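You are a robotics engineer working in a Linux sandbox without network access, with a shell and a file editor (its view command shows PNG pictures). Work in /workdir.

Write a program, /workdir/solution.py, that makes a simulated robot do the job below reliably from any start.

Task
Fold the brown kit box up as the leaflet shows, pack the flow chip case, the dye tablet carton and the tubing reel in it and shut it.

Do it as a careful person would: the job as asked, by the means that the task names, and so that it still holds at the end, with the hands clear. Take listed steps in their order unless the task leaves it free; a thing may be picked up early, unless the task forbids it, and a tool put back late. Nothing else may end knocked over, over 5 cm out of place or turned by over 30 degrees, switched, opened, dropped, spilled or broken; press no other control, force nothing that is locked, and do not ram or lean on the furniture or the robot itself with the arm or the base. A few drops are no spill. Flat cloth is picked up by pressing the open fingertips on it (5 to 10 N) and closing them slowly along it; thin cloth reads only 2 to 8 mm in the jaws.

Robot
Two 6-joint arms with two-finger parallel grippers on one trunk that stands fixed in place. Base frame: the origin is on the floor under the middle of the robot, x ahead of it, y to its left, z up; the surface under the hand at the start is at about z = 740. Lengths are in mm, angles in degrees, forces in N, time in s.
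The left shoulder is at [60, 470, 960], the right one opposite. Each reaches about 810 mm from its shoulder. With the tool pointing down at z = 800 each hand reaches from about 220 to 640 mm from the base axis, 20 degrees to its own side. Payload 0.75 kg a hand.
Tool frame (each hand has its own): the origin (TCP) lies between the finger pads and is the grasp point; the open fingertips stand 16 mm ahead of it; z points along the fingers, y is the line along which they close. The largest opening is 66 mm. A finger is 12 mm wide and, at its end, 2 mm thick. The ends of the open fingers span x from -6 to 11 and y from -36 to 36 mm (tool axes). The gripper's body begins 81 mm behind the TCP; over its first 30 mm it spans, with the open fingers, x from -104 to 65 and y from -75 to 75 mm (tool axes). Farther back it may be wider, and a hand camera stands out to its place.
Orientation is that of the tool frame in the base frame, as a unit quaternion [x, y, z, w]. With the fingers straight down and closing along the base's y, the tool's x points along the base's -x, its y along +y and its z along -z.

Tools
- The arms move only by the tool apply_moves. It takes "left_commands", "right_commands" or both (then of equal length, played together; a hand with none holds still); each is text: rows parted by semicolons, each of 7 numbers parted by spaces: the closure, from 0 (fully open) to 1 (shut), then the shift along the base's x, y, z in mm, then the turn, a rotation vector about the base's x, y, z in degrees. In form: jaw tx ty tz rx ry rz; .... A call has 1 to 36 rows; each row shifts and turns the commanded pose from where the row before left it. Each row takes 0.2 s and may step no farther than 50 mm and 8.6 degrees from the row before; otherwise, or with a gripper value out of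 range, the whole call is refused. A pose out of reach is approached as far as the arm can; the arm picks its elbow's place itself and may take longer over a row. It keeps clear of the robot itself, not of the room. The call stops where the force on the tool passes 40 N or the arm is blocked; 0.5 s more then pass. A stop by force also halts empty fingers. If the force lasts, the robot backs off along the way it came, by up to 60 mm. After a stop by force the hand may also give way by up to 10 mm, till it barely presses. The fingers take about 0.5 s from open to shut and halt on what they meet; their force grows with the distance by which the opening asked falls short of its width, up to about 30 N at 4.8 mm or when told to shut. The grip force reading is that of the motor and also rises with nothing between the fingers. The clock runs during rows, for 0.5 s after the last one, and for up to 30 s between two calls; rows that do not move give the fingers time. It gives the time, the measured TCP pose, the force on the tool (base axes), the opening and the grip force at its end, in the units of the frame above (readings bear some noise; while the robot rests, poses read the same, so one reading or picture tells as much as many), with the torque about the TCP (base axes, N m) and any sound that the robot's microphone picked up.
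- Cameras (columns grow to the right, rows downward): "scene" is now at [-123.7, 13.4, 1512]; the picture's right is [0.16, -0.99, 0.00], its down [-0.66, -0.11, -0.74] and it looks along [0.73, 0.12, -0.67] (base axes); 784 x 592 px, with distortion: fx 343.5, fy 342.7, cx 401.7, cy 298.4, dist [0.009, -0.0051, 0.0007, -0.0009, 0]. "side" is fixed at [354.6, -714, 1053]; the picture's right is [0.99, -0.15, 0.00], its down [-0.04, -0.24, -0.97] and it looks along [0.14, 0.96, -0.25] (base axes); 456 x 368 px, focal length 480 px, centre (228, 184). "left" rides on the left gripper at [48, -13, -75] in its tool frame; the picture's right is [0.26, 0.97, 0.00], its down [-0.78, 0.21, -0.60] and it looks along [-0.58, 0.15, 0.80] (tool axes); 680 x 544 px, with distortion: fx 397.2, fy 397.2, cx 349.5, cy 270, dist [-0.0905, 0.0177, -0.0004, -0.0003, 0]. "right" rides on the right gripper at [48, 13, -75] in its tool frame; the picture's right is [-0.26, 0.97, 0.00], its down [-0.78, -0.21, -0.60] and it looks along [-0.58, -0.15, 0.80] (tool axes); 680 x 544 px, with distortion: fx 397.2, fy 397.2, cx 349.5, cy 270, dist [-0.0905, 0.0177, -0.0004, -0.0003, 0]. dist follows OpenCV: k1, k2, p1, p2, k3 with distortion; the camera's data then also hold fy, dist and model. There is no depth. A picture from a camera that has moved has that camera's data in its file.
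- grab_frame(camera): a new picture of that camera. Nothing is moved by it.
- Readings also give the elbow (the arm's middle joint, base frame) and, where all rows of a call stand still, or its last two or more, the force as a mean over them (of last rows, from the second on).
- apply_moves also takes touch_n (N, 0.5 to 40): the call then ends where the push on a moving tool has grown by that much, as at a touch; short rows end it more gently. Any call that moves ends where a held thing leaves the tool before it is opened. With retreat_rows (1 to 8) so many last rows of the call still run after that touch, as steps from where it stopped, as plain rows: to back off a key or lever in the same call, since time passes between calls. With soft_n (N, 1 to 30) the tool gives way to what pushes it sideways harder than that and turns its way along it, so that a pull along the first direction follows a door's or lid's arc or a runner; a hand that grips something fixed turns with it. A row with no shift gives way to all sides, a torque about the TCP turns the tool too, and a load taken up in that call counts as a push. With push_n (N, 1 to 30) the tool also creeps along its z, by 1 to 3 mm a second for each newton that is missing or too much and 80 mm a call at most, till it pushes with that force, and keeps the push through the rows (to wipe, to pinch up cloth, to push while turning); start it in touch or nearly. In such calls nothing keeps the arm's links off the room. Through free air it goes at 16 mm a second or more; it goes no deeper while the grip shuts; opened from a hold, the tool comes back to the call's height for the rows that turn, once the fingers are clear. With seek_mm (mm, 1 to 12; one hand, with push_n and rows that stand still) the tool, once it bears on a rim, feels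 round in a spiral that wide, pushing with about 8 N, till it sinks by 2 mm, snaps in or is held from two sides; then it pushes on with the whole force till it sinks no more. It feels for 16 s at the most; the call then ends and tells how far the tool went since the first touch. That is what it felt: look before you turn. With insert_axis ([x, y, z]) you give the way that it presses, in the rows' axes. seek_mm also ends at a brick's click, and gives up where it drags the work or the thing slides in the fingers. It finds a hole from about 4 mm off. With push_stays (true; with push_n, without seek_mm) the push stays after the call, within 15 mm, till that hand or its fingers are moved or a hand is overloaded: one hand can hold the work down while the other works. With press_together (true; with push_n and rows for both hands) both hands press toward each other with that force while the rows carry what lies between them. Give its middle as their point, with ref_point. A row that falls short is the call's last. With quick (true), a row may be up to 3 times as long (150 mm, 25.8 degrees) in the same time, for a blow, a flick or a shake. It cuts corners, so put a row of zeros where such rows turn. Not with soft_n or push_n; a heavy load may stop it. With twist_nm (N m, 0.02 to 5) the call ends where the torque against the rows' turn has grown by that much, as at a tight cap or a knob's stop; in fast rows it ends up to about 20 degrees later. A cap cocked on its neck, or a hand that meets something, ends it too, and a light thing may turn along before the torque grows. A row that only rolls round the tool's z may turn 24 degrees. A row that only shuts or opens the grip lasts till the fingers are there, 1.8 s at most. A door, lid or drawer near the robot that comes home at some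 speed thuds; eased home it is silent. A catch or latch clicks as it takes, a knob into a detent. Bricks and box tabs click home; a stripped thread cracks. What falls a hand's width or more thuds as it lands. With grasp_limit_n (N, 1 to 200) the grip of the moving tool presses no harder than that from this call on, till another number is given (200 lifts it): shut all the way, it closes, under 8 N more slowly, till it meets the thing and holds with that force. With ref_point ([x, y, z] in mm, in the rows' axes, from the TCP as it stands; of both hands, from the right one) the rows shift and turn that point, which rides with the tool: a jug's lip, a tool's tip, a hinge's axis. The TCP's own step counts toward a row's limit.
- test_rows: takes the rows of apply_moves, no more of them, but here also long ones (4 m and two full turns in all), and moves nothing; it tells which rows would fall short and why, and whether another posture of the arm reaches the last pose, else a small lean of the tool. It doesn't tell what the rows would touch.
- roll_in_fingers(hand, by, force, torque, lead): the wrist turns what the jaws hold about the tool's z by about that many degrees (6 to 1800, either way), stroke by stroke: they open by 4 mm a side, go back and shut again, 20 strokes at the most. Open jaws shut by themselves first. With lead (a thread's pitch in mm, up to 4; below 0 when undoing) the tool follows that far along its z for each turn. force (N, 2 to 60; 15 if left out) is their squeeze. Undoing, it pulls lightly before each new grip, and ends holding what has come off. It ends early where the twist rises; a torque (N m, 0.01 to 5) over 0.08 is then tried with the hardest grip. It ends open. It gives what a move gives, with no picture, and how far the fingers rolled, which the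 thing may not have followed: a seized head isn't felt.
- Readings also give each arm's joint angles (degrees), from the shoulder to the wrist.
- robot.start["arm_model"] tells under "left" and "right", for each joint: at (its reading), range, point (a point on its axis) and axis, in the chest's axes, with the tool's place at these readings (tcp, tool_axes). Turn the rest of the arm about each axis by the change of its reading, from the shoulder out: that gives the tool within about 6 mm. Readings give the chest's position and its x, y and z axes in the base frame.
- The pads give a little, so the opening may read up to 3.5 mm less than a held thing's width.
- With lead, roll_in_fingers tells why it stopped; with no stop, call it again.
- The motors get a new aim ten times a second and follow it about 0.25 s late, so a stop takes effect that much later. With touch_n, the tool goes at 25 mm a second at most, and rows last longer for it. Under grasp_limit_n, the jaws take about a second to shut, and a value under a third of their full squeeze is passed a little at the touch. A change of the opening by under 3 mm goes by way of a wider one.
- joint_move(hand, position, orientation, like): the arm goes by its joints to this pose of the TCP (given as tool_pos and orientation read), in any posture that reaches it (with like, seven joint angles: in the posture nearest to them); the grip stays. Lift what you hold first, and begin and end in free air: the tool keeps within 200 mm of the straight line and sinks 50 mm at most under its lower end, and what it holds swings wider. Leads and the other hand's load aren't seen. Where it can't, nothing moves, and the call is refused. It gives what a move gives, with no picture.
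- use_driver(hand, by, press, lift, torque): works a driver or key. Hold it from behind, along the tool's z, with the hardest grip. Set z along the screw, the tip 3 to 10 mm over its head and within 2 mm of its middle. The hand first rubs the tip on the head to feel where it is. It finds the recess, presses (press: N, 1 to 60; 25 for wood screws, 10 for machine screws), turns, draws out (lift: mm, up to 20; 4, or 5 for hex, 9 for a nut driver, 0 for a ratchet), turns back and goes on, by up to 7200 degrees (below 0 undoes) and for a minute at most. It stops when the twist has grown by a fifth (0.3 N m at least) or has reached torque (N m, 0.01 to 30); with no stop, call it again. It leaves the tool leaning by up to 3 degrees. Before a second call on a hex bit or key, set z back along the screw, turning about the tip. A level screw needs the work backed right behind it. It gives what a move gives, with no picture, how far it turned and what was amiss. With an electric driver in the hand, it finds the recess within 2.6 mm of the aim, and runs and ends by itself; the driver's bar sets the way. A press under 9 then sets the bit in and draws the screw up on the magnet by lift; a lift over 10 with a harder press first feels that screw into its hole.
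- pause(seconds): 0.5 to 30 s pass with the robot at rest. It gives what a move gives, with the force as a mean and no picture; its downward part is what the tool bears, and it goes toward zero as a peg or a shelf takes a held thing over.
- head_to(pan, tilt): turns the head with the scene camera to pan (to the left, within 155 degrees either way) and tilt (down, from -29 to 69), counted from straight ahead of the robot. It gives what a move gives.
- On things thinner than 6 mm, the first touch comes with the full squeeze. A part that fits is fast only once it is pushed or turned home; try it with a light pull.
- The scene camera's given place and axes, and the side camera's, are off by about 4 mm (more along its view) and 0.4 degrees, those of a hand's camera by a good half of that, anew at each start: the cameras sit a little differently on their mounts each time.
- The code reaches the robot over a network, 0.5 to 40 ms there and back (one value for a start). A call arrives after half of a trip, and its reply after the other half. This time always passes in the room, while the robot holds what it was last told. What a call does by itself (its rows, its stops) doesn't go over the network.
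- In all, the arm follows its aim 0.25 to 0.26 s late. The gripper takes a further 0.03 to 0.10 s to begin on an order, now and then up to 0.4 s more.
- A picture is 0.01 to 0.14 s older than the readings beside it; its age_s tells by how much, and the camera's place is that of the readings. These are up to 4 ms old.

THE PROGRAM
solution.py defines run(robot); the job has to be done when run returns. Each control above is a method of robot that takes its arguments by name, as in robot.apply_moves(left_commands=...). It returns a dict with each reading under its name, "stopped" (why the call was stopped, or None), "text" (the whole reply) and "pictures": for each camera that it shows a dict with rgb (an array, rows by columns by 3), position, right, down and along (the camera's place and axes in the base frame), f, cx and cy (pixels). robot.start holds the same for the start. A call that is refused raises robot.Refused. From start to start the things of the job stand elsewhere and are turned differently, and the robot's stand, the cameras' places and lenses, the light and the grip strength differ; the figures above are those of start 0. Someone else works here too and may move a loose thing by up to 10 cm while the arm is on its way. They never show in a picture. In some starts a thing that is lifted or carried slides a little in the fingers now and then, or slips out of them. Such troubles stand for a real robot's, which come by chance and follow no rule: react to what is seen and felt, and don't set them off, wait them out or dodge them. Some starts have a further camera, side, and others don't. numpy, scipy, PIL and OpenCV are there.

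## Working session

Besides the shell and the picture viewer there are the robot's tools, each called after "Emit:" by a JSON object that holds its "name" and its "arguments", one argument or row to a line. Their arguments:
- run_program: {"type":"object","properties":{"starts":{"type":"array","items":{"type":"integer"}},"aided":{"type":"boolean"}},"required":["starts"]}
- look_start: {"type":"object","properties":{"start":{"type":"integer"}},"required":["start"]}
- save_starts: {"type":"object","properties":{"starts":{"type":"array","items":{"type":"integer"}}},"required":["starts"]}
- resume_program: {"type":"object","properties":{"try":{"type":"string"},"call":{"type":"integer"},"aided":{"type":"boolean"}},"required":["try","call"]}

Start 0 reads:
time_s: 0.0
left_tool_pos: [378.6, 370.2, 1054.4]
left_orientation: [0.001, 1.0, 0.003, -0.01]
left_force: [0.3, -0.5, 0.4]
left_wrist_torque: [-0.01, 0.01, -0.02]
left_opening: 65.9
left_finger_force: 0.0
left_joint angles: [17.4, -4.1, 0.0, 95.9, 0.0, 89.4, 17.2]
left_elbow: [95.8, 459.1, 1263.0]
right_tool_pos: [286.2, -25.6, 1014.3]
right_orientation: [-0.004, 1.0, -0.011, -0.006]
right_force: [-0.1, -0.3, 0.7]
right_wrist_torque: [-0.02, 0.03, 0.04]
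right_opening: 65.9
right_finger_force: 0.1
right_joint angles: [63.0, 30.7, 0.0, 54.2, 0.1, 96.4, 62.5]
right_elbow: [153.0, -287.9, 1186.9]
chest position: [-0.0, 0.1, 959.9]
chest axes: [[1.0, 0.0004, 0.0], [-0.0004, 1.0, 0.0], [0.0, 0.0, 1.0]]
head pan, tilt: [9.2, 42.3]
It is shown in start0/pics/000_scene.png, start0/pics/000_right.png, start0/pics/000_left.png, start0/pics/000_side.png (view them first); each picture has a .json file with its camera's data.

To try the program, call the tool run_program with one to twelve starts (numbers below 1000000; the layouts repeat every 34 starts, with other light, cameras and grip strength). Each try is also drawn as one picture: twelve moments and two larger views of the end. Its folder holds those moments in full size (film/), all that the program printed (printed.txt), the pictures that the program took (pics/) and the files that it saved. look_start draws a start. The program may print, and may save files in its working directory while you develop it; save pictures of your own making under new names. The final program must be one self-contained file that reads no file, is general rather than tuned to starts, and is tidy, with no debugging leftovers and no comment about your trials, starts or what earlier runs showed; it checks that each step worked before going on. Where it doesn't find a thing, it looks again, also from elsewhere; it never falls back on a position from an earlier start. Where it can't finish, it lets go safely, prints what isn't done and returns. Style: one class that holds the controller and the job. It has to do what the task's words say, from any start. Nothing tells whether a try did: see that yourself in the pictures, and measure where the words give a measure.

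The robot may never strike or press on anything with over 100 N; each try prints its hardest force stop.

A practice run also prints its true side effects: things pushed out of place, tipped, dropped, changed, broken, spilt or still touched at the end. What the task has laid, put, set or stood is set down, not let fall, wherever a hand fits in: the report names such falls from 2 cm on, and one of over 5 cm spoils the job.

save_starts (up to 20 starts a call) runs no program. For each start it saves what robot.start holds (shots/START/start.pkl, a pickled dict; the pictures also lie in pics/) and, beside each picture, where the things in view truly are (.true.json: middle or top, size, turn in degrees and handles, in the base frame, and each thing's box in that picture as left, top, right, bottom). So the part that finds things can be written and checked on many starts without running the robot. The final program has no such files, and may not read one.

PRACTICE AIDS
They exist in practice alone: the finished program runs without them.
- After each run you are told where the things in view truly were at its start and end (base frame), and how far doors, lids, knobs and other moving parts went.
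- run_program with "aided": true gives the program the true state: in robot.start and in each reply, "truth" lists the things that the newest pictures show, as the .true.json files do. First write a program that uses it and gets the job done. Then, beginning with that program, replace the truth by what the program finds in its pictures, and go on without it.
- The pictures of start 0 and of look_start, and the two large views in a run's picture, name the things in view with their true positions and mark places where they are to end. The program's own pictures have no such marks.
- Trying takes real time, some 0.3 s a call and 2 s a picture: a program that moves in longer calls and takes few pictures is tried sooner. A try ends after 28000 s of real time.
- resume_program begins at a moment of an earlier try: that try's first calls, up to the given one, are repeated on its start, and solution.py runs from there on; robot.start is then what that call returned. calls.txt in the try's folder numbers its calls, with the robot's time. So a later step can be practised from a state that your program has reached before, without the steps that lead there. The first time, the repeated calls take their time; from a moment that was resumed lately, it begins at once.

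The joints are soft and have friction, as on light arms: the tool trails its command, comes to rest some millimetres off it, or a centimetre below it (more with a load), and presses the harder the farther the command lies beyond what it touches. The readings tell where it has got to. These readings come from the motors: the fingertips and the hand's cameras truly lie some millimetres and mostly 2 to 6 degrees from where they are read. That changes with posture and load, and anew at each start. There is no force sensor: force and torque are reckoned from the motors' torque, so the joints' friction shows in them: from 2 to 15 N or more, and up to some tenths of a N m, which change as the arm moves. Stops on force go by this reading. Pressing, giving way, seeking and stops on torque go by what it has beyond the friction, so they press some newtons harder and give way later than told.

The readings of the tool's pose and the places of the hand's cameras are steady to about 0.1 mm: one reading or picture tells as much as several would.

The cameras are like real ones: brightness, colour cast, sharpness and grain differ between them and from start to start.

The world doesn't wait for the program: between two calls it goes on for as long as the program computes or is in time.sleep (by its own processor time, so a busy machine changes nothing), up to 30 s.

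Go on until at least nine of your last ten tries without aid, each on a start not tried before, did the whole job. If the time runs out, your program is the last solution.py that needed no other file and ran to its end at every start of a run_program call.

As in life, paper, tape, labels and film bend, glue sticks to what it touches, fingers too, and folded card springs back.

```bash
cd /workdir; ls -laR . | head -50; cat start0/pics/*.json; nproc; free -g
```

```text
.:
total 16
drwxr-xr-x  4 agent agent 4096 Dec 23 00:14 .
drwxr-xr-x 22 root  root  4096 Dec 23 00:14 ..
drwxr-xr-x  2 agent agent 4096 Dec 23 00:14 pics
drwxr-xr-x  3 agent agent 4096 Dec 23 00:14 start0

./pics:
total 8
drwxr-xr-x 2 agent agent 4096 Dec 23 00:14 .
drwxr-xr-x 4 agent agent 4096 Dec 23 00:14 ..

./start0:
total 12
drwxr-xr-x 3 agent agent 4096 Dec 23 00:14 .
drwxr-xr-x 4 agent agent 4096 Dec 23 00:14 ..
drwxr-xr-x 2 agent agent 4096 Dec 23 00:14 pics

./start0/pics:
total 1840
drwxr-xr-x 2 agent agent   4096 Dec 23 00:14 .
drwxr-xr-x 3 agent agent   4096 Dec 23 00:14 ..
-rw-r--r-- 1 agent agent    272 Jan  1  1970 000_left.json
-rw-r--r-- 1 agent agent 404573 Jan  1  1970 000_left.png
-rw-r--r-- 1 agent agent    278 Jan  1  1970 000_right.json
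-rw-r--r-- 1 agent agent 514512 Jan  1  1970 000_right.png
-rw-r--r-- 1 agent agent    274 Jan  1  1970 000_scene.json
-rw-r--r-- 1 agent agent 652798 Jan  1  1970 000_scene.png
-rw-r--r-- 1 agent agent    195 Jan  1  1970 000_side.json
-rw-r--r-- 1 agent agent 282571 Jan  1  1970 000_side.png
{"position": [331.7, 357.4, 1130.3], "right": [-0.2543, 0.967, 0.0105], "down": [0.787, 0.2006, 0.5835], "along": [0.5622, 0.1567, -0.812], "f": 397.2, "cx": 349.5, "cy": 270.0, "fy": 397.2, "dist": [-0.0905, 0.0177, -0.0004, -0.0003, 0], "model": "radial", "age_s": 0.11}{"position": [239.7, -10.8, 1089.4], "right": [0.2477, 0.9686, -0.0236], "down": [0.7842, -0.1861, 0.5918], "along": [0.5688, -0.1651, -0.8057], "f": 397.2, "cx": 349.5, "cy": 270.0, "fy": 397.2, "dist": [-0.0905, 0.0177, -0.0004, -0.0003, 0], "model": "radial", "age_s": 0.125}{"position": [-123.7, 13.4, 1512.0], "right": [0.1597, -0.9872, 0.0], "down": [-0.6646, -0.1075, -0.7394], "along": [0.7299, 0.1181, -0.6732], "f": 343.5, "cx": 401.7, "cy": 298.4, "fy": 342.7, "dist": [0.009, -0.0051, 0.0007, -0.0009, 0], "model": "radial", "age_s": 0.123}{"position": [354.6, -714.0, 1053.0], "right": [0.989, -0.148, 0.0], "down": [-0.0366, -0.2447, -0.9689], "along": [0.1434, 0.9582, -0.2474], "f": 480.3, "cx": 228.0, "cy": 184.0, "age_s": 0.094}2
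               total        used        free      shared  buff/cache   available
Mem:               3           0           3           0           0           3
Swap:              0           0           0
```

View /workdir/start0/pics/000_scene.png

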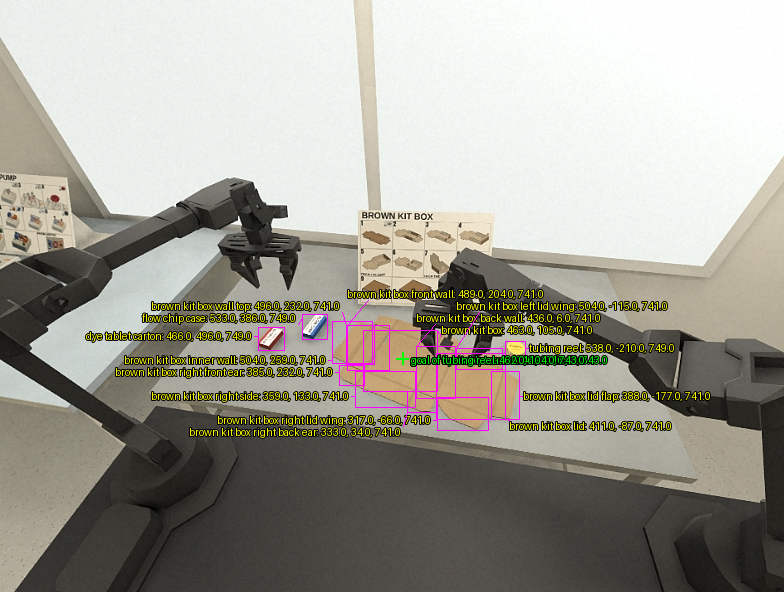

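View /workdir/start0/pics/000_right.png

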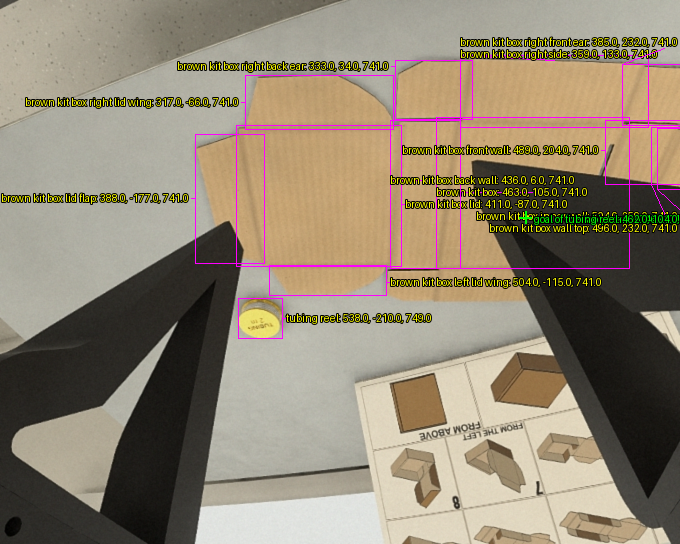

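View /workdir/start0/pics/000_left.png

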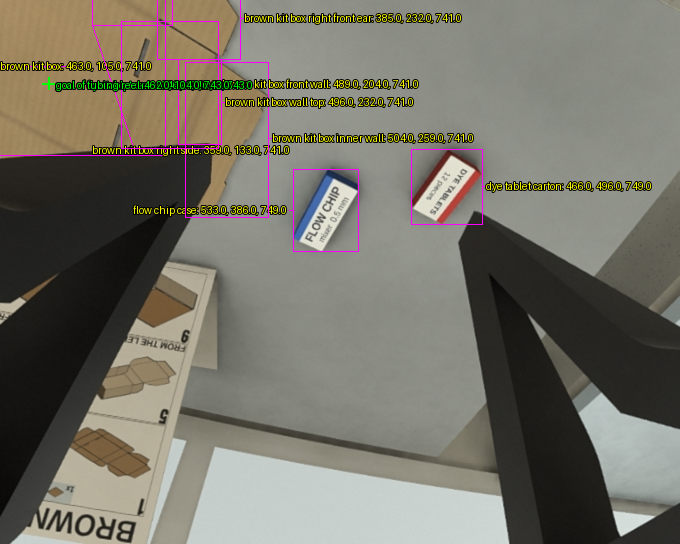

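View /workdir/start0/pics/000_side.png

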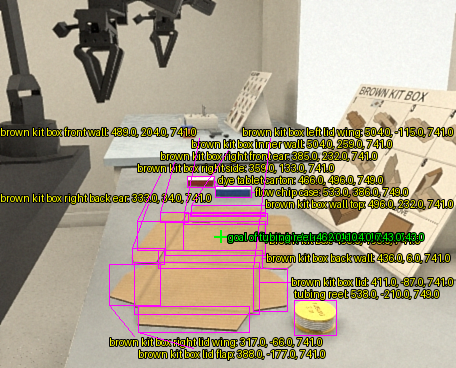

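Emit:
{"name": "save_starts", "arguments": {
  "starts": [0,1,2,3,4,5,6,7,8,9,10,11,12,13,14,15,16,17,18,19]
}}

```text
shots/0: start.pkl, pics/000_scene.true.json, pics/000_right.true.json, pics/000_left.true.json, pics/000_side.true.json
shots/1: start.pkl, pics/000_scene.true.json, pics/000_right.true.json, pics/000_left.true.json, pics/000_side.true.json
shots/2: start.pkl, pics/000_scene.true.json, pics/000_right.true.json, pics/000_left.true.json, pics/000_side.true.json
shots/3: start.pkl, pics/000_scene.true.json, pics/000_right.true.json, pics/000_left.true.json, pics/000_side.true.json
shots/4: start.pkl, pics/000_scene.true.json, pics/000_right.true.json, pics/000_left.true.json, pics/000_side.true.json
shots/5: start.pkl, pics/000_scene.true.json, pics/000_right.true.json, pics/000_left.true.json, pics/000_side.true.json
shots/6: start.pkl, pics/000_scene.true.json, pics/000_right.true.json, pics/000_left.true.json, pics/000_side.true.json
shots/7: start.pkl, pics/000_scene.true.json, pics/000_right.true.json, pics/000_left.true.json, pics/000_side.true.json
shots/8: start.pkl, pics/000_scene.true.json, pics/000_right.true.json, pics/000_left.true.json, pics/000_side.true.json
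shots/9: start.pkl, pics/000_scene.true.json, pics/000_right.true.json, pics/000_left.true.json, pics/000_side.true.json
shots/10: start.pkl, pics/000_scene.true.json, pics/000_right.true.json, pics/000_left.true.json, pics/000_side.true.json
shots/11: start.pkl, pics/000_scene.true.json, pics/000_right.true.json, pics/000_left.true.json, pics/000_side.true.json
shots/12: start.pkl, pics/000_scene.true.json, pics/000_right.true.json, pics/000_left.true.json, pics/000_side.true.json
shots/13: start.pkl, pics/000_scene.true.json, pics/000_right.true.json, pics/000_left.true.json, pics/000_side.true.json
shots/14: start.pkl, pics/000_scene.true.json, pics/000_right.true.json, pics/000_left.true.json, pics/000_side.true.json
shots/15: start.pkl, pics/000_scene.true.json, pics/000_right.true.json, pics/000_left.true.json, pics/000_side.true.json
shots/16: start.pkl, pics/000_scene.true.json, pics/000_right.true.json, pics/000_left.true.json, pics/000_side.true.json
shots/17: start.pkl, pics/000_scene.true.json, pics/000_right.true.json, pics/000_left.true.json, pics/000_side.true.json
shots/18: start.pkl, pics/000_scene.true.json, pics/000_right.true.json, pics/000_left.true.json, pics/000_side.true.json
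shots/19: start.pkl, pics/000_scene.true.json, pics/000_right.true.json, pics/000_left.true.json, pics/000_side.true.json
```

Emit:
{"name": "save_starts", "arguments": {
  "starts": [20,21,22,23,24,25,26,27,28,29,30,31,32,33,34,35]
}}

```text
shots/20: start.pkl, pics/000_scene.true.json, pics/000_right.true.json, pics/000_left.true.json, pics/000_side.true.json
shots/21: start.pkl, pics/000_scene.true.json, pics/000_right.true.json, pics/000_left.true.json, pics/000_side.true.json
shots/22: start.pkl, pics/000_scene.true.json, pics/000_right.true.json, pics/000_left.true.json, pics/000_side.true.json
shots/23: start.pkl, pics/000_scene.true.json, pics/000_right.true.json, pics/000_left.true.json, pics/000_side.true.json
shots/24: start.pkl, pics/000_scene.true.json, pics/000_right.true.json, pics/000_left.true.json, pics/000_side.true.json
shots/25: start.pkl, pics/000_scene.true.json, pics/000_right.true.json, pics/000_left.true.json, pics/000_side.true.json
shots/26: start.pkl, pics/000_scene.true.json, pics/000_right.true.json, pics/000_left.true.json, pics/000_side.true.json
shots/27: start.pkl, pics/000_scene.true.json, pics/000_right.true.json, pics/000_left.true.json, pics/000_side.true.json
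shots/28: start.pkl, pics/000_scene.true.json, pics/000_right.true.json, pics/000_left.true.json, pics/000_side.true.json
shots/29: start.pkl, pics/000_scene.true.json, pics/000_right.true.json, pics/000_left.true.json, pics/000_side.true.json
shots/30: start.pkl, pics/000_scene.true.json, pics/000_right.true.json, pics/000_left.true.json, pics/000_side.true.json
shots/31: start.pkl, pics/000_scene.true.json, pics/000_right.true.json, pics/000_left.true.json, pics/000_side.true.json
shots/32: start.pkl, pics/000_scene.true.json, pics/000_right.true.json, pics/000_left.true.json, pics/000_side.true.json
shots/33: start.pkl, pics/000_scene.true.json, pics/000_right.true.json, pics/000_left.true.json, pics/000_side.true.json
shots/34: start.pkl, pics/000_scene.true.json, pics/000_right.true.json, pics/000_left.true.json, pics/000_side.true.json
shots/35: start.pkl, pics/000_scene.true.json, pics/000_right.true.json, pics/000_left.true.json, pics/000_side.true.json
```

```bash
cd /workdir; ls shots/0 shots/0/pics; cat shots/0/pics/000_scene.true.json; python3 -c "
import pickle
d=pickle.load(open('shots/0/start.pkl','rb'))
for k,v in d.items():
    if k=='pictures':
        for c,p in v.items(): print(c,{a:(b if a!='rgb' else b.shape) for a,b in p.items()})
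    else: print(k,':',v)
"; python3 --version; pip list 2>/dev/null
```

```text
shots/0:
pics
start.pkl

shots/0/pics:
000_left.json
000_left.png
000_left.true.json
000_right.json
000_right.png
000_right.true.json
000_scene.json
000_scene.png
000_scene.true.json
000_side.json
000_side.png
000_side.true.json
{"time_s": 0.0, "things": [{"name": "brown kit box", "centre": [463.0, 105.0, 741.0], "size": [163.0, 153.0, 3.0], "yaw": 165.0, "tilt": 0, "foot_top_z": [740.0, 743.0], "box": [363, 330, 437, 391]}, {"name": "flow chip case", "centre": [533.0, 386.0, 749.0], "size": [84.0, 36.0, 18.0], "yaw": 170.0, "tilt": 0, "foot_top_z": [740.0, 758.0], "box": [302, 314, 327, 339]}, {"name": "brown kit box inside", "top": [462.0, 104.0, 743.0], "size": [136.0, 116.0], "yaw": 165.0}, {"name": "dye tablet carton", "centre": [466.0, 496.0, 749.0], "size": [66.0, 38.0, 19.0], "yaw": -11.0, "tilt": 0, "foot_top_z": [740.0, 759.0], "box": [258, 327, 284, 350]}, {"name": "tubing reel", "centre": [538.0, -210.0, 749.0], "size": [50.0, 50.0, 19.0], "yaw": -90.0, "tilt": 0, "foot_top_z": [740.0, 759.0], "box": [505, 341, 525, 359]}, {"name": "brown kit box right lid wing", "centre": [317.0, -66.0, 741.0], "handles": [[299.0, -73.0, 741.0]], "moves": "turns", "axis": [0.26, 0.97, 0.0], "pivot": [337.0, -68.0, 741.0], "now": 0.0, "shut_open": [90.0, 0.0], "box": [437, 397, 488, 430]}, {"name": "brown kit box right back ear", "centre": [333.0, 34.0, 741.0], "handles": [[331.0, 12.0, 741.0]], "moves": "turns", "axis": [-0.97, 0.26, 0.0], "pivot": [340.0, 62.0, 741.0], "now": 0.0, "shut_open": [90.0, 0.0], "box": [407, 391, 436, 412]}, {"name": "brown kit box lid", "centre": [411.0, -87.0, 741.0], "moves": "turns", "axis": [-0.97, 0.26, 0.0], "pivot": [430.0, -18.0, 741.0], "now": 0.0, "shut_open":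 [90.0, 0.0], "box": [436, 353, 505, 419]}, {"name": "brown kit box back wall", "centre": [436.0, 6.0, 741.0], "moves": "turns", "axis": [-0.97, 0.26, 0.0], "pivot": [443.0, 31.0, 741.0], "now": -0.0, "shut_open": [90.0, 0.0], "box": [416, 346, 455, 398]}, {"name": "brown kit box right side", "centre": [359.0, 133.0, 741.0], "moves": "turns", "axis": [0.26, 0.97, 0.0], "pivot": [384.0, 126.0, 741.0], "now": -0.0, "shut_open": [90.0, 0.0], "box": [355, 371, 415, 407]}, {"name": "brown kit box lid flap", "centre": [388.0, -177.0, 741.0], "handles": [[384.0, -190.0, 741.0]], "moves": "turns", "axis": [-0.97, 0.26, 0.0], "pivot": [393.0, -156.0, 741.0], "now": 0.0, "shut_open": [90.0, 0.0], "box": [491, 371, 519, 419]}, {"name": "brown kit box right front ear", "centre": [385.0, 232.0, 741.0], "handles": [[395.0, 253.0, 741.0]], "moves": "turns", "axis": [0.97, -0.26, 0.0], "pivot": [377.0, 204.0, 741.0], "now": -0.0, "shut_open": [90.0, 0.0], "box": [339, 365, 364, 385]}, {"name": "brown kit box inner wall", "centre": [504.0, 259.0, 741.0], "handles": [[508.0, 276.0, 741.0]], "moves": "turns", "axis": [0.97, -0.26, 0.0], "pivot": [497.0, 235.0, 741.0], "now": 0.0, "shut_open": [90.0, 0.0], "box": [332, 321, 372, 363]}, {"name": "brown kit box left lid wing", "centre": [504.0, -115.0, 741.0], "handles": [[516.0, -131.0, 741.0]], "moves": "turns", "axis": [-0.26, -0.97, 0.0], "pivot": [486.0, -107.0, 741.0], "now": 0.0, "shut_open": [90.0, 0.0], "box": [456, 348, 502, 369]}, {"name": "brown kit box wall top", "centre": [496.0, 232.0, 741.0], "moves": "turns", "axis": [0.97, -0.26, 0.0], "pivot": [495.0, 229.0, 741.0], "now": -0.0, "shut_open": [90.0, 0.0], "box": [346, 325, 374, 364]}, {"name": "brown kit box front wall", "centre": [489.0, 204.0, 741.0], "moves": "turns", "axis":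 [0.97, -0.26, 0.0], "pivot": [482.0, 179.0, 741.0], "now": -0.0, "shut_open": [90.0, 0.0], "box": [347, 325, 389, 370]}]}stopped : None
text : time_s: 0.0
left_tool_pos: [378.6, 370.2, 1054.4]
left_orientation: [0.001, 1.0, 0.003, -0.01]
left_force: [0.3, -0.5, 0.4]
left_wrist_torque: [-0.01, 0.01, -0.02]
left_opening: 65.9
left_finger_force: 0.0
left_joint angles: [17.4, -4.1, 0.0, 95.9, 0.0, 89.4, 17.2]
left_elbow: [95.8, 459.1, 1263.0]
right_tool_pos: [286.2, -25.6, 1014.3]
right_orientation: [-0.004, 1.0, -0.011, -0.006]
right_force: [-0.1, -0.3, 0.7]
right_wrist_torque: [-0.02, 0.03, 0.04]
right_opening: 65.9
right_finger_force: 0.1
right_joint angles: [63.0, 30.7, 0.0, 54.2, 0.1, 96.4, 62.5]
right_elbow: [153.0, -287.9, 1186.9]
chest position: [-0.0, 0.1, 959.9]
chest axes: [[1.0, 0.0004, 0.0], [-0.0004, 1.0, 0.0], [0.0, 0.0, 1.0]]
head pan, tilt: [9.2, 42.3]
time_s : 0.0
left_tool_pos : [378.6, 370.2, 1054.4]
left_orientation : [0.001, 1.0, 0.003, -0.01]
left_force : [0.3, -0.5, 0.4]
left_wrist_torque : [-0.01, 0.01, -0.02]
left_opening : 65.9
left_finger_force : 0.0
left_joint angles : [17.4, -4.1, 0.0, 95.9, 0.0, 89.4, 17.2]
left_elbow : [95.8, 459.1, 1263.0]
right_tool_pos : [286.2, -25.6, 1014.3]
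right_orientation : [-0.004, 1.0, -0.011, -0.006]
right_force : [-0.1, -0.3, 0.7]
right_wrist_torque : [-0.02, 0.03, 0.04]
right_opening : 65.9
right_finger_force : 0.1
right_joint angles : [63.0, 30.7, 0.0, 54.2, 0.1, 96.4, 62.5]
right_elbow : [153.0, -287.9, 1186.9]
chest position : [-0.0, 0.1, 959.9]
chest axes : [[1.0, 0.0004, 0.0], [-0.0004, 1.0, 0.0], [0.0, 0.0, 1.0]]
head pan, tilt : [9.2, 42.3]
scene {'position': array([-123.7,   13.4, 1512. ]), 'right': array([ 0.1597, -0.9872,  0.    ]), 'down': array([-0.6646, -0.1075, -0.7394]), 'along': array([ 0.7299,  0.1181, -0.6732]), 'f': 343.5, 'cx': 401.7, 'cy': 298.4, 'fy': 342.7, 'dist': array([ 0.009 , -0.0051,  0.0007, -0.0009,  0.    ]), 'model': 'radial', 'age_s': 0.123, 'rgb': (592, 784, 3)}
right {'position': array([ 239.7,  -10.8, 1089.4]), 'right': array([ 0.2477,  0.9686, -0.0236]), 'down': array([ 0.7842, -0.1861,  0.5918]), 'along': array([ 0.5688, -0.1651, -0.8057]), 'f': 397.2, 'cx': 349.5, 'cy': 270.0, 'fy': 397.2, 'dist': array([-0.0905,  0.0177, -0.0004, -0.0003,  0.    ]), 'model': 'radial', 'age_s': 0.125, 'rgb': (544, 680, 3)}
left {'position': array([ 331.7,  357.4, 1130.3]), 'right': array([-0.2543,  0.967 ,  0.0105]), 'down': array([0.787 , 0.2006, 0.5835]), 'along': array([ 0.5622,  0.1567, -0.812 ]), 'f': 397.2, 'cx': 349.5, 'cy': 270.0, 'fy': 397.2, 'dist': array([-0.0905,  0.0177, -0.0004, -0.0003,  0.    ]), 'model': 'radial', 'age_s': 0.11, 'rgb': (544, 680, 3)}
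side {'position': array([ 354.6, -714. , 1053. ]), 'right': array([ 0.989, -0.148,  0.   ]), 'down': array([-0.0366, -0.2447, -0.9689]), 'along': array([ 0.1434,  0.9582, -0.2474]), 'f': 480.3, 'cx': 228.0, 'cy': 184.0, 'age_s': 0.094, 'rgb': (368, 456, 3)}
arm_model : {'left': {'at': [17.4, -4.09, 0.0, 95.87, -0.03, 89.4, 17.24], 'range': [[-175.0, 175.0], [-104.0, 70.0], [0.0, 0.0], [2.0, 178.0], [-175.0, 175.0], [-105.0, 126.0], [-175.0, 175.0]], 'point': [[60.0, 470.0, -48.0], [60.0, 470.0, 0.0], [60.0, 470.0, 0.0], [96.3, 458.6, 303.5], [287.0, 398.8, 297.2], [382.4, 368.9, 294.1], [380.4, 369.6, 189.4]], 'axis': [[0.0, 0.0, -1.0], [0.2991, 0.9542, 0.0], [0.0, 0.0, 0.0], [0.2991, 0.9542, 0.0], [-0.9538, 0.2989, 0.0312], [0.2991, 0.9542, 0.0006], [0.0196, -0.0067, 0.9998]], 'slides': [False, False, False, False, False, False, False], 'tcp': [378.6, 370.3, 94.4], 'tool_axes': [[-0.9998, 0.0019, 0.0188], [0.0021, 1.0, 0.0067], [-0.0188, 0.0067, -0.9998]]}, 'right': {'at': [62.99, 30.72, 0.0, 54.24, 0.08, 96.41, 62.51], 'range': [[-175.0, 175.0], [-104.0, 70.0], [0.0, 0.0], [2.0, 178.0], [-175.0, 175.0], [-105.0, 126.0], [-175.0, 175.0]], 'point': [[60.0, -470.0, -48.1], [60.0, -470.0, 0.0], [60.0, -470.0, 0.0], [152.8, -287.9, 227.5], [243.3, -110.4, 245.1], [288.5, -21.6, 253.9], [287.3, -23.8, 149.1]], 'axis': [[0.0, 0.0, 1.0], [-0.8909, 0.4541, 0.0], [0.0, 0.0, 0.0], [-0.8909, 0.4541, 0.0], [0.4523, 0.8875, 0.0879], [-0.891, 0.454, 0.0014], [-0.0121, -0.0207, -0.9997]], 'slides': [False, False, False, False, False, False, False], 'tcp': [286.2, -25.7, 54.2], 'tool_axes': [[-0.9999, -0.0076, 0.0115], [-0.0079, 0.9998, -0.0206], [-0.0113, -0.0207, -0.9997]]}}
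Python 3.13.15
```

```bash
cd /workdir; cat > ov.py <<'E'
import json,glob,pickle,numpy as np
from PIL import Image
for s in range(36):
    T={}
    for f in glob.glob(f'shots/{s}/pics/*.true.json'):
        for t in json.load(open(f))['things']: T[t['name']]=t
    d=pickle.load(open(f'shots/{s}/start.pkl','rb'))
    def g(n):
        t=T.get(n)
        if not t: return None
        return [int(v) for v in t['centre']],[int(v) for v in t['size']],int(t['yaw'])
    print(s,'box',g('brown kit box'),'in',T['brown kit box inside']['size'],'| chip',g('flow chip case'),'dye',g('dye tablet carton'),'reel',g('tubing reel'))
    print('    ',d['left_tool_pos'],d['right_tool_pos'],d['chest position'],d['head pan, tilt'],[n for n in T if not n.startswith('brown') and n not in('flow chip case','dye tablet carton','tubing reel')], list(d['pictures']))
ims=[Image.open(f'shots/{s}/pics/000_scene.png').crop((150,150,700,500)) for s in range(12)]
W=Image.new('RGB',(550*3,350*4))
for i,im in enumerate(ims): W.paste(im,(550*(i%3),350*(i//3)))
W.save('pics/ov.png')
E
python3 ov.py; python3 -c "
import cv2,scipy,numpy;print(cv2.__version__,scipy.__version__,numpy.__version__)
import importlib
for m in ['mujoco','matplotlib','numba','sklearn','torch']:
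    print(m, importlib.util.find_spec(m))
"; which gcc g++
```

```text
0 box ([463, 105, 741], [163, 153, 3], 165) in [136.0, 116.0] | chip ([533, 386, 749], [84, 36, 18], 170) dye ([466, 496, 749], [66, 38, 19], -11) reel ([538, -210, 749], [50, 50, 19], -90)
     [378.6, 370.2, 1054.4] [286.2, -25.6, 1014.3] [-0.0, 0.1, 959.9] [9.2, 42.3] [] ['scene', 'right', 'left', 'side']
1 box ([366, 23, 741], [163, 153, 3], 149) in [136.0, 116.0] | chip ([406, 277, 749], [84, 36, 18], -19) dye ([480, 377, 749], [66, 38, 19], -176) reel ([431, -431, 749], [50, 50, 19], -108)
     [428.9, 286.9, 990.4] [276.0, -84.9, 1047.7] [0.1, -0.1, 960.0] [6.9, 66.3] [] ['scene', 'right', 'left', 'side']
2 box ([409, 7, 741], [163, 153, 3], -174) in [136.0, 116.0] | chip ([539, 295, 749], [84, 36, 18], 75) dye ([351, 259, 749], [66, 38, 19], 76) reel ([324, -370, 749], [50, 50, 19], -8)
     [403.0, 248.6, 1035.8] [329.1, -126.5, 985.7] [0.0, 0.0, 959.9] [-11.8, 61.4] [] ['scene', 'right', 'left', 'side']
3 box ([450, 32, 741], [163, 153, 3], 168) in [136.0, 116.0] | chip ([578, 276, 749], [84, 36, 18], 16) dye ([460, 310, 749], [66, 38, 19], -54) reel ([434, -351, 749], [50, 50, 19], -164)
     [344.0, 237.2, 994.7] [341.4, -85.3, 1022.5] [-0.2, 0.1, 960.0] [-10.0, 59.9] [] ['scene', 'right', 'left', 'side']
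4 box ([340, 18, 741], [163, 153, 3], 19) in [136.0, 116.0] | chip ([450, 328, 749], [84, 36, 18], -151) dye ([303, 400, 749], [66, 38, 19], -50) reel ([484, -228, 749], [50, 50, 19], -80)
     [446.6, 346.6, 982.4] [286.4, -28.6, 1053.7] [0.0, 0.1, 959.9] [20.7, 45.0] [] ['scene', 'right', 'left', 'side']
5 box ([444, 14, 741], [163, 153, 3], 153) in [136.0, 116.0] | chip ([451, 316, 749], [84, 36, 18], -47) dye ([659, 196, 749], [66, 38, 19], -102) reel ([485, -401, 749], [50, 50, 19], 27)
     [357.3, 217.6, 1032.8] [380.1, -170.6, 970.8] [-0.1, 0.0, 960.0] [5.3, 46.3] [] ['scene', 'right', 'left', 'side']
6 box ([382, 20, 741], [163, 153, 3], -157) in [136.0, 116.0] | chip ([316, 262, 749], [84, 36, 18], 122) dye ([374, 384, 749], [66, 38, 19], -64) reel ([387, -392, 749], [50, 50, 19], 65)
     [395.0, 212.3, 1016.1] [281.8, -61.8, 1030.4] [-0.1, -0.1, 960.1] [1.1, 59.5] [] ['scene', 'right', 'left', 'side']
7 box ([347, -63, 741], [163, 153, 3], -22) in [136.0, 116.0] | chip ([396, 352, 749], [84, 36, 18], -76) dye ([325, 283, 749], [66, 38, 19], -95) reel ([309, -350, 749], [50, 50, 19], 3)
     [371.2, 191.6, 991.8] [323.6, -140.2, 1008.6] [0.1, 0.2, 959.8] [8.1, 66.6] [] ['scene', 'right', 'left', 'side']
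8 box ([395, -67, 741], [163, 153, 3], -170) in [136.0, 116.0] | chip ([415, 224, 749], [84, 36, 18], -87) dye ([320, 267, 749], [66, 38, 19], -13) reel ([276, -424, 749], [50, 50, 19], -158)
     [272.8, 96.6, 1062.2] [323.5, -142.2, 1048.9] [0.0, 0.0, 960.0] [-15.8, 52.7] [] ['scene', 'right', 'left', 'side']
9 box ([470, 89, 741], [163, 153, 3], 152) in [136.0, 116.0] | chip ([391, 271, 749], [84, 36, 18], 21) dye ([374, 359, 749], [66, 38, 19], -31) reel ([521, -333, 749], [50, 50, 19], 34)
     [389.1, 245.6, 982.7] [349.3, -41.3, 1004.6] [0.2, 0.2, 960.1] [8.1, 59.6] [] ['scene', 'right', 'left', 'side']
10 box ([365, 40, 741], [163, 153, 3], 157) in [136.0, 116.0] | chip ([366, 267, 749], [84, 36, 18], 17) dye ([476, 302, 749], [66, 38, 19], -46) reel ([453, -258, 749], [50, 50, 19], 31)
     [385.2, 288.4, 1073.3] [283.7, -50.7, 1049.1] [0.1, -0.0, 960.0] [-6.1, 53.0] [] ['scene', 'right', 'left', 'side']
11 box ([476, 87, 741], [163, 153, 3], 168) in [136.0, 116.0] | chip ([333, 276, 749], [84, 36, 18], 2) dye ([384, 395, 749], [66, 38, 19], -130) reel ([431, -352, 749], [50, 50, 19], 50)
     [349.5, 229.3, 985.9] [281.3, -62.7, 1041.6] [0.2, 0.1, 960.0] [11.4, 62.6] [] ['scene', 'right', 'left', 'side']
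12 box ([464, 38, 741], [163, 153, 3], 160) in [136.0, 116.0] | chip ([395, 312, 749], [84, 36, 18], 59) dye ([550, 342, 749], [66, 38, 19], 153) reel ([503, -309, 749], [50, 50, 19], -59)
     [315.8, 160.6, 1043.6] [333.9, -112.9, 979.3] [0.1, 0.1, 960.1] [0.7, 45.6] [] ['scene', 'right', 'left', 'side']
13 box ([369, 161, 741], [163, 153, 3], 144) in [136.0, 116.0] | chip ([567, 355, 749], [84, 36, 18], 25) dye ([335, 429, 749], [66, 38, 19], -91) reel ([433, -231, 749], [50, 50, 19], 31)
     [338.8, 294.4, 1055.9] [285.8, 10.6, 941.5] [0.0, -0.1, 960.0] [20.2, 55.4] [] ['scene', 'right', 'left', 'side']
14 box ([468, 54, 741], [163, 153, 3], -174) in [136.0, 116.0] | chip ([517, 297, 749], [84, 36, 18], -171) dye ([362, 295, 749], [66, 38, 19], 179) reel ([574, -363, 749], [50, 50, 19], 126)
     [370.0, 193.3, 986.3] [328.6, -127.5, 1002.4] [0.1, 0.1, 960.0] [-6.1, 47.8] [] ['scene', 'right', 'left', 'side']
15 box ([469, -25, 741], [163, 153, 3], -169) in [136.0, 116.0] | chip ([642, 176, 749], [84, 36, 18], -15) dye ([427, 284, 749], [66, 38, 19], -71) reel ([619, -429, 749], [50, 50, 19], 147)
     [319.8, 152.8, 1027.1] [273.3, -92.4, 1061.5] [-0.1, 0.0, 959.9] [-3.3, 41.7] [] ['scene', 'right', 'left', 'side']
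16 box ([348, 130, 741], [163, 153, 3], 154) in [136.0, 116.0] | chip ([569, 272, 749], [84, 36, 18], -50) dye ([346, 414, 749], [66, 38, 19], 8) reel ([565, -316, 749], [50, 50, 19], -107)
     [438.7, 393.7, 1070.5] [286.6, -28.2, 1037.9] [-0.1, 0.0, 959.9] [8.1, 63.6] [] ['scene', 'right', 'left', 'side']
17 box ([399, 62, 741], [163, 153, 3], -166) in [136.0, 116.0] | chip ([298, 317, 749], [84, 36, 18], -8) dye ([571, 390, 749], [66, 38, 19], -29) reel ([479, -303, 749], [50, 50, 19], 74)
     [374.2, 336.2, 982.8] [285.3, -40.8, 1040.7] [-0.0, -0.1, 959.9] [-2.3, 58.7] [] ['scene', 'right', 'left', 'side']
18 box ([370, -55, 741], [163, 153, 3], -156) in [136.0, 116.0] | chip ([583, 93, 749], [84, 36, 18], -33) dye ([578, 195, 749], [66, 38, 19], -177) reel ([324, -356, 749], [50, 50, 19], -58)
     [387.1, 156.5, 970.2] [362.0, -207.9, 993.0] [0.2, -0.0, 960.0] [-0.1, 48.9] [] ['scene', 'right', 'left', 'side']
19 box ([353, 159, 741], [163, 153, 3], -173) in [136.0, 116.0] | chip ([486, 393, 749], [84, 36, 18], 51) dye ([382, 411, 749], [66, 38, 19], -80) reel ([514, -248, 749], [50, 50, 19], 7)
     [362.2, 393.4, 984.5] [286.8, 8.4, 1046.4] [0.1, -0.2, 960.2] [11.4, 60.9] [] ['scene', 'right', 'left', 'side']
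20 box ([430, 89, 741], [163, 153, 3], -177) in [136.0, 116.0] | chip ([652, 282, 749], [84, 36, 18], 77) dye ([567, 323, 749], [66, 38, 19], 111) reel ([606, -294, 749], [50, 50, 19], 89)
     [310.9, 168.4, 1056.3] [285.4, -38.7, 1043.7] [0.1, -0.1, 959.8] [-7.2, 57.2] [] ['scene', 'right', 'left', 'side']
21 box ([341, 31, 741], [163, 153, 3], -171) in [136.0, 116.0] | chip ([463, 383, 749], [84, 36, 18], -80) dye ([534, 221, 749], [66, 38, 19], -45) reel ([384, -342, 749], [50, 50, 19], 160)
     [368.0, 198.4, 1033.4] [341.8, -87.5, 1009.2] [-0.1, -0.1, 960.0] [5.7, 50.8] [] ['scene', 'right', 'left', 'side']
22 box ([483, 0, 741], [163, 153, 3], 176) in [136.0, 116.0] | chip ([544, 278, 749], [84, 36, 18], -97) dye ([445, 287, 749], [66, 38, 19], 174) reel ([461, -384, 749], [50, 50, 19], 54)
     [262.8, 123.1, 1072.7] [329.3, -124.9, 987.6] [-0.0, -0.1, 960.1] [1.4, 61.5] [] ['scene', 'right', 'left', 'side']
23 box ([448, 13, 741], [163, 153, 3], -166) in [136.0, 116.0] | chip ([445, 296, 749], [84, 36, 18], -45) dye ([337, 274, 749], [66, 38, 19], 4) reel ([369, -320, 749], [50, 50, 19], -80)
     [395.4, 270.0, 1060.0] [339.8, -91.3, 998.8] [-0.0, -0.1, 959.9] [-3.9, 46.6] [] ['scene', 'right', 'left', 'side']
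24 box ([373, 152, 741], [163, 153, 3], -162) in [136.0, 116.0] | chip ([469, 462, 749], [84, 36, 18], 5) dye ([467, 361, 749], [66, 38, 19], 167) reel ([528, -276, 749], [50, 50, 19], 65)
     [387.8, 422.5, 1067.3] [286.8, -27.8, 1070.3] [0.0, -0.0, 960.0] [20.1, 47.5] [] ['scene', 'right', 'left', 'side']
25 box ([362, -43, 741], [163, 153, 3], -157) in [136.0, 116.0] | chip ([522, 296, 749], [84, 36, 18], 43) dye ([275, 263, 749], [66, 38, 19], -105) reel ([338, -422, 749], [50, 50, 19], 175)
     [331.8, 121.3, 1016.5] [322.1, -145.0, 1042.8] [0.2, -0.0, 960.1] [-12.2, 64.0] [] ['scene', 'right', 'left', 'side']
26 box ([430, 128, 741], [163, 153, 3], 155) in [136.0, 116.0] | chip ([502, 433, 749], [84, 36, 18], 110) dye ([360, 366, 749], [66, 38, 19], 30) reel ([275, -269, 749], [50, 50, 19], -154)
     [371.9, 297.6, 1040.6] [287.0, 14.2, 1032.8] [0.1, -0.0, 960.1] [-3.6, 47.6] [] ['scene', 'right', 'left', 'side']
27 box ([470, 31, 741], [163, 153, 3], -168) in [136.0, 116.0] | chip ([606, 257, 749], [84, 36, 18], -141) dye ([373, 306, 749], [66, 38, 19], 154) reel ([586, -333, 749], [50, 50, 19], 162)
     [354.0, 221.9, 1022.7] [335.3, -108.0, 974.4] [-0.0, -0.2, 959.9] [3.0, 51.7] [] ['scene', 'right', 'left', 'side']
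28 box ([382, 32, 741], [163, 153, 3], 168) in [136.0, 116.0] | chip ([432, 329, 749], [84, 36, 18], 60) dye ([602, 243, 749], [66, 38, 19], -87) reel ([282, -362, 749], [50, 50, 19], -142)
     [318.8, 155.8, 1035.2] [279.6, -70.8, 1069.3] [0.1, 0.0, 960.0] [-9.8, 46.5] [] ['scene', 'right', 'left', 'side']
29 box ([426, 74, 741], [163, 153, 3], 160) in [136.0, 116.0] | chip ([342, 331, 749], [84, 36, 18], -66) dye ([573, 291, 749], [66, 38, 19], 136) reel ([638, -347, 749], [50, 50, 19], 101)
     [409.0, 309.4, 1036.6] [344.0, -72.0, 986.4] [0.0, -0.0, 960.0] [-4.0, 54.5] [] ['scene', 'right', 'left', 'side']
30 box ([300, 67, 741], [163, 153, 3], 164) in [136.0, 116.0] | chip ([413, 410, 749], [84, 36, 18], -61) dye ([584, 190, 749], [66, 38, 19], 144) reel ([433, -365, 749], [50, 50, 19], 158)
     [311.9, 168.0, 1057.1] [345.3, -67.6, 985.6] [-0.0, -0.1, 960.2] [-2.4, 57.9] ['leaflet'] ['scene', 'right', 'left', 'side']
31 box ([397, 100, 741], [163, 153, 3], -151) in [136.0, 116.0] | chip ([695, 312, 749], [84, 36, 18], -174) dye ([349, 378, 749], [66, 38, 19], 172) reel ([317, -202, 749], [50, 50, 19], -123)
     [435.6, 346.4, 1016.6] [287.2, -19.2, 1044.8] [-0.1, -0.1, 959.9] [14.8, 47.4] [] ['scene', 'right', 'left', 'side']
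32 box ([275, 108, 741], [163, 153, 3], -173) in [136.0, 116.0] | chip ([422, 334, 749], [84, 36, 18], 176) dye ([409, 446, 749], [66, 38, 19], -106) reel ([353, -269, 749], [50, 50, 19], 5)
     [365.9, 397.6, 993.5] [285.5, 21.7, 941.2] [0.1, 0.0, 959.8] [7.4, 60.3] [] ['scene', 'right', 'left', 'side']
33 box ([434, -61, 741], [163, 153, 3], 165) in [136.0, 116.0] | chip ([462, 368, 749], [84, 36, 18], 165) dye ([506, 239, 749], [66, 38, 19], -144) reel ([542, -435, 749], [50, 50, 19], 33)
     [370.3, 194.1, 1030.8] [331.2, -122.3, 1030.9] [-0.0, 0.1, 959.8] [-8.2, 48.7] [] ['scene', 'right', 'left', 'side']
34 box ([463, 105, 741], [163, 153, 3], 165) in [136.0, 116.0] | chip ([533, 386, 749], [84, 36, 18], 170) dye ([466, 496, 749], [66, 38, 19], -11) reel ([538, -210, 749], [50, 50, 19], -90)
     [475.2, 350.1, 992.4] [286.2, -30.3, 1053.8] [-0.0, -0.1, 960.0] [-0.5, 62.1] [] ['scene', 'right', 'left', 'side']
35 box ([366, 23, 741], [163, 153, 3], 149) in [136.0, 116.0] | chip ([406, 277, 749], [84, 36, 18], -19) dye ([480, 377, 749], [66, 38, 19], -176) reel ([431, -431, 749], [50, 50, 19], -108)
     [304.0, 181.4, 1066.7] [340.6, -89.1, 983.4] [-0.0, 0.1, 960.1] [-0.2, 58.1] [] ['scene', 'right', 'left', 'side']
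4.12.0 1.16.1 2.3.5
matplotlib None
numba None
sklearn None
torch Nonewhich: no gcc in (/usr/local/sbin:/usr/local/bin:/usr/sbin:/usr/bin:/sbin:/bin)
which: no g++ in (/usr/local/sbin:/usr/local/bin:/usr/sbin:/usr/bin:/sbin:/bin)
```

View /workdir/pics/ov.png

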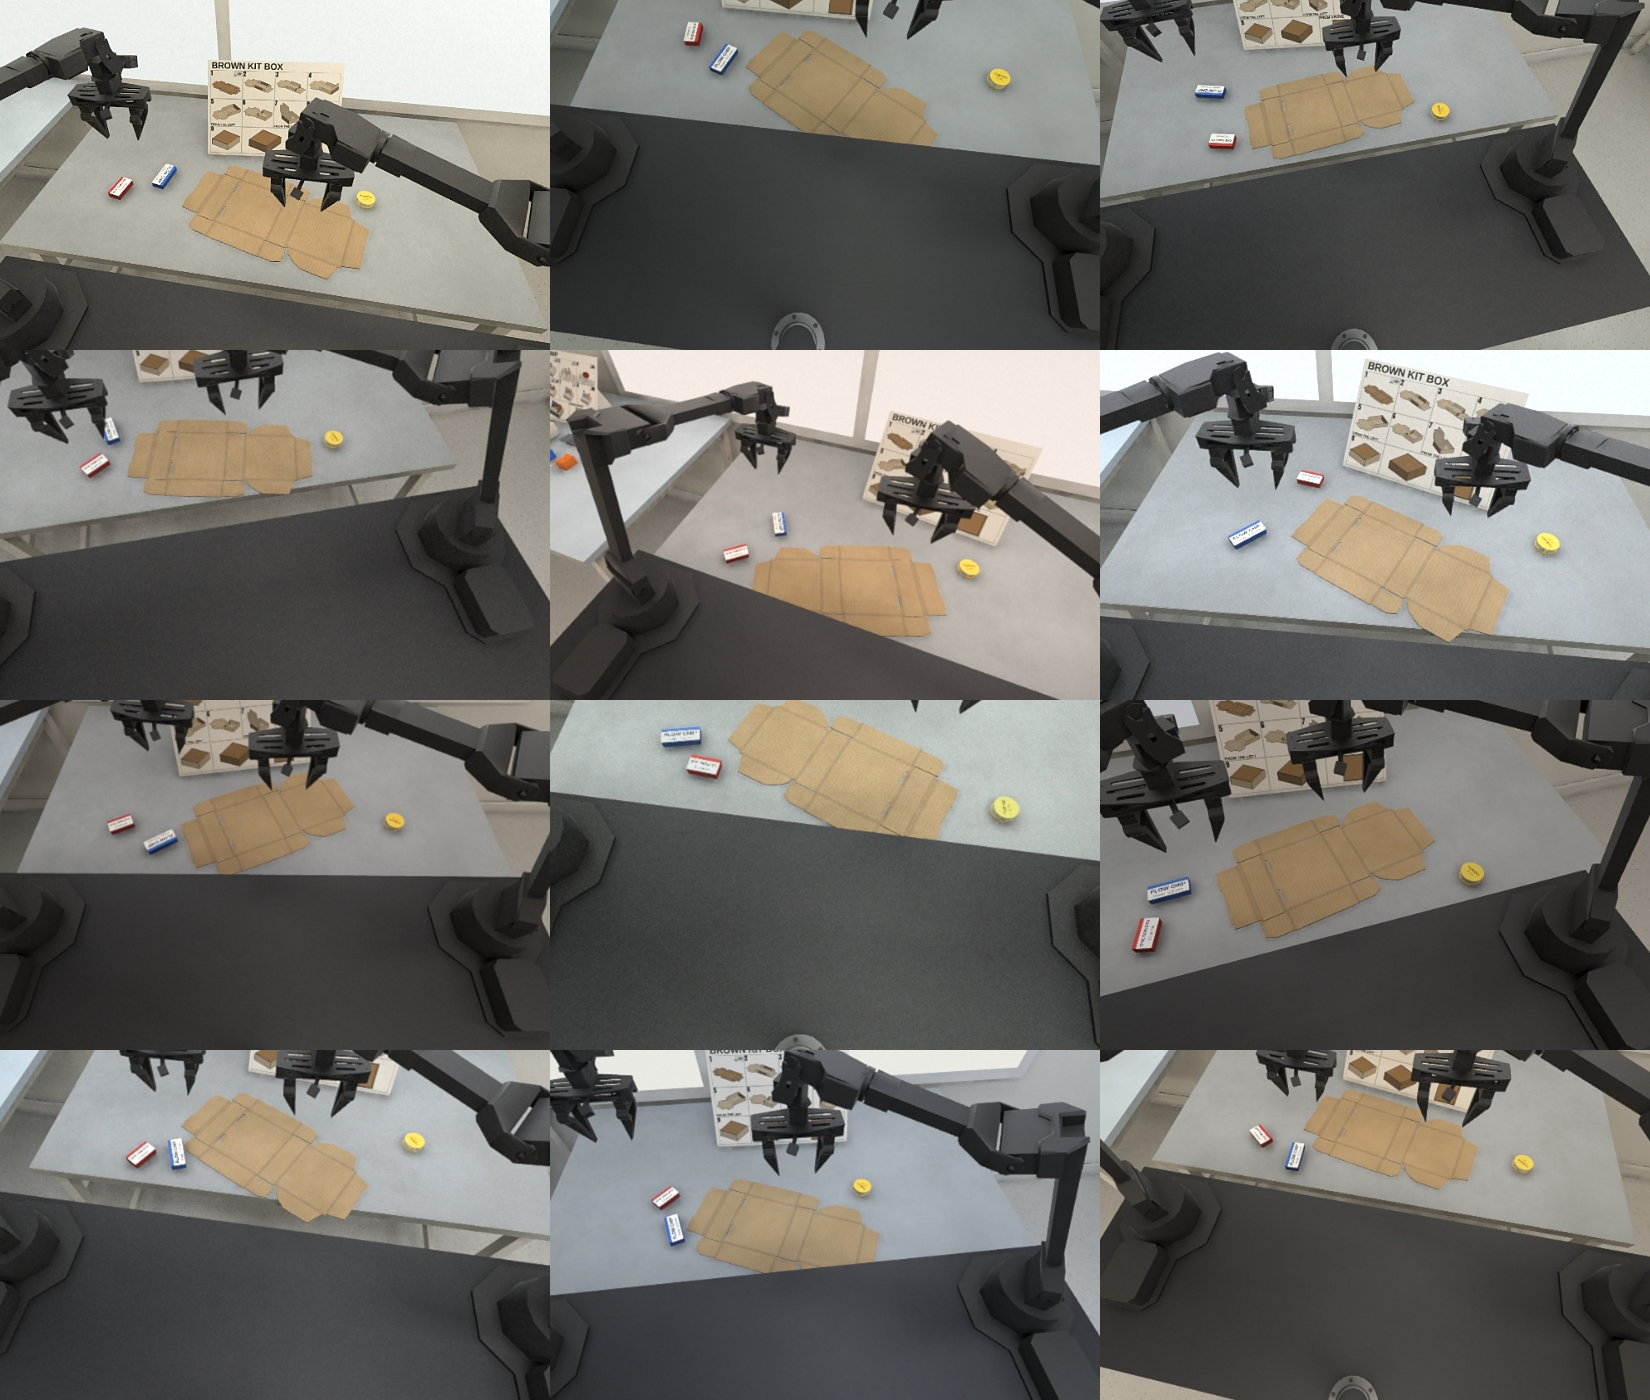

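```bash
cd /workdir; cat > solution.py <<'E'
import numpy as np, cv2, pickle
from scipy.spatial.transform import Rotation as Rot
DOWN=Rot.from_quat([0,1,0,0])
def run(robot):
    s=robot.start
    cmd={h:[np.array(s[h+'_tool_pos']),Rot.from_quat(s[h+'_orientation'])] for h in('left','right')}
    def go(h,p,R,jaw=0):
        p0,R0=cmd[h]
        d=np.array(p)-p0; rv=np.degrees((R*R0.inv()).as_rotvec())
        n=int(max(np.linalg.norm(d)/30,np.linalg.norm(rv)/7))+1
        row=' '.join('%.3f'%v for v in [jaw,*(d/n),*(rv/n)])
        r=robot.apply_moves(**{h+'_commands':';'.join([row]*n)})
        cmd[h]=[np.array(p,float),R]
        print(h,p,r['text'], list(r['pictures']), list(r))
        return r
    go('left',[400,350,1000],DOWN)
    go('right',[400,-350,1000],DOWN)
    robot.grab_frame(camera='scene')
    go('right',[580,0,930],Rot.from_euler('y',-35,degrees=True)*DOWN)
    robot.grab_frame(camera='right')
    go('right',[660,60,930],Rot.from_euler('y',-35,degrees=True)*DOWN)
    robot.grab_frame(camera='right')
    go('right',[660,-100,930],Rot.from_euler('y',-35,degrees=True)*DOWN)
    robot.grab_frame(camera='right')
    go('right',[400,-80,900],Rot.from_euler('y',20,degrees=True)*DOWN)
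    robot.grab_frame(camera='right')
    go('right',[400,-350,850],DOWN,1)
    robot.grab_frame(camera='right')
    robot.grab_frame(camera='side')
    go('right',[400,-350,850],Rot.from_euler('z',90,degrees=True)*DOWN,1)
    robot.grab_frame(camera='side')
    go('right',[400,-350,850],Rot.from_euler('z',90,degrees=True)*DOWN,0)
    robot.grab_frame(camera='side')
    go('left',[450,180,900],Rot.from_euler('y',20,degrees=True)*DOWN)
    r=robot.grab_frame(camera='left')
    print(r)
E
```

```text
(no output)
```

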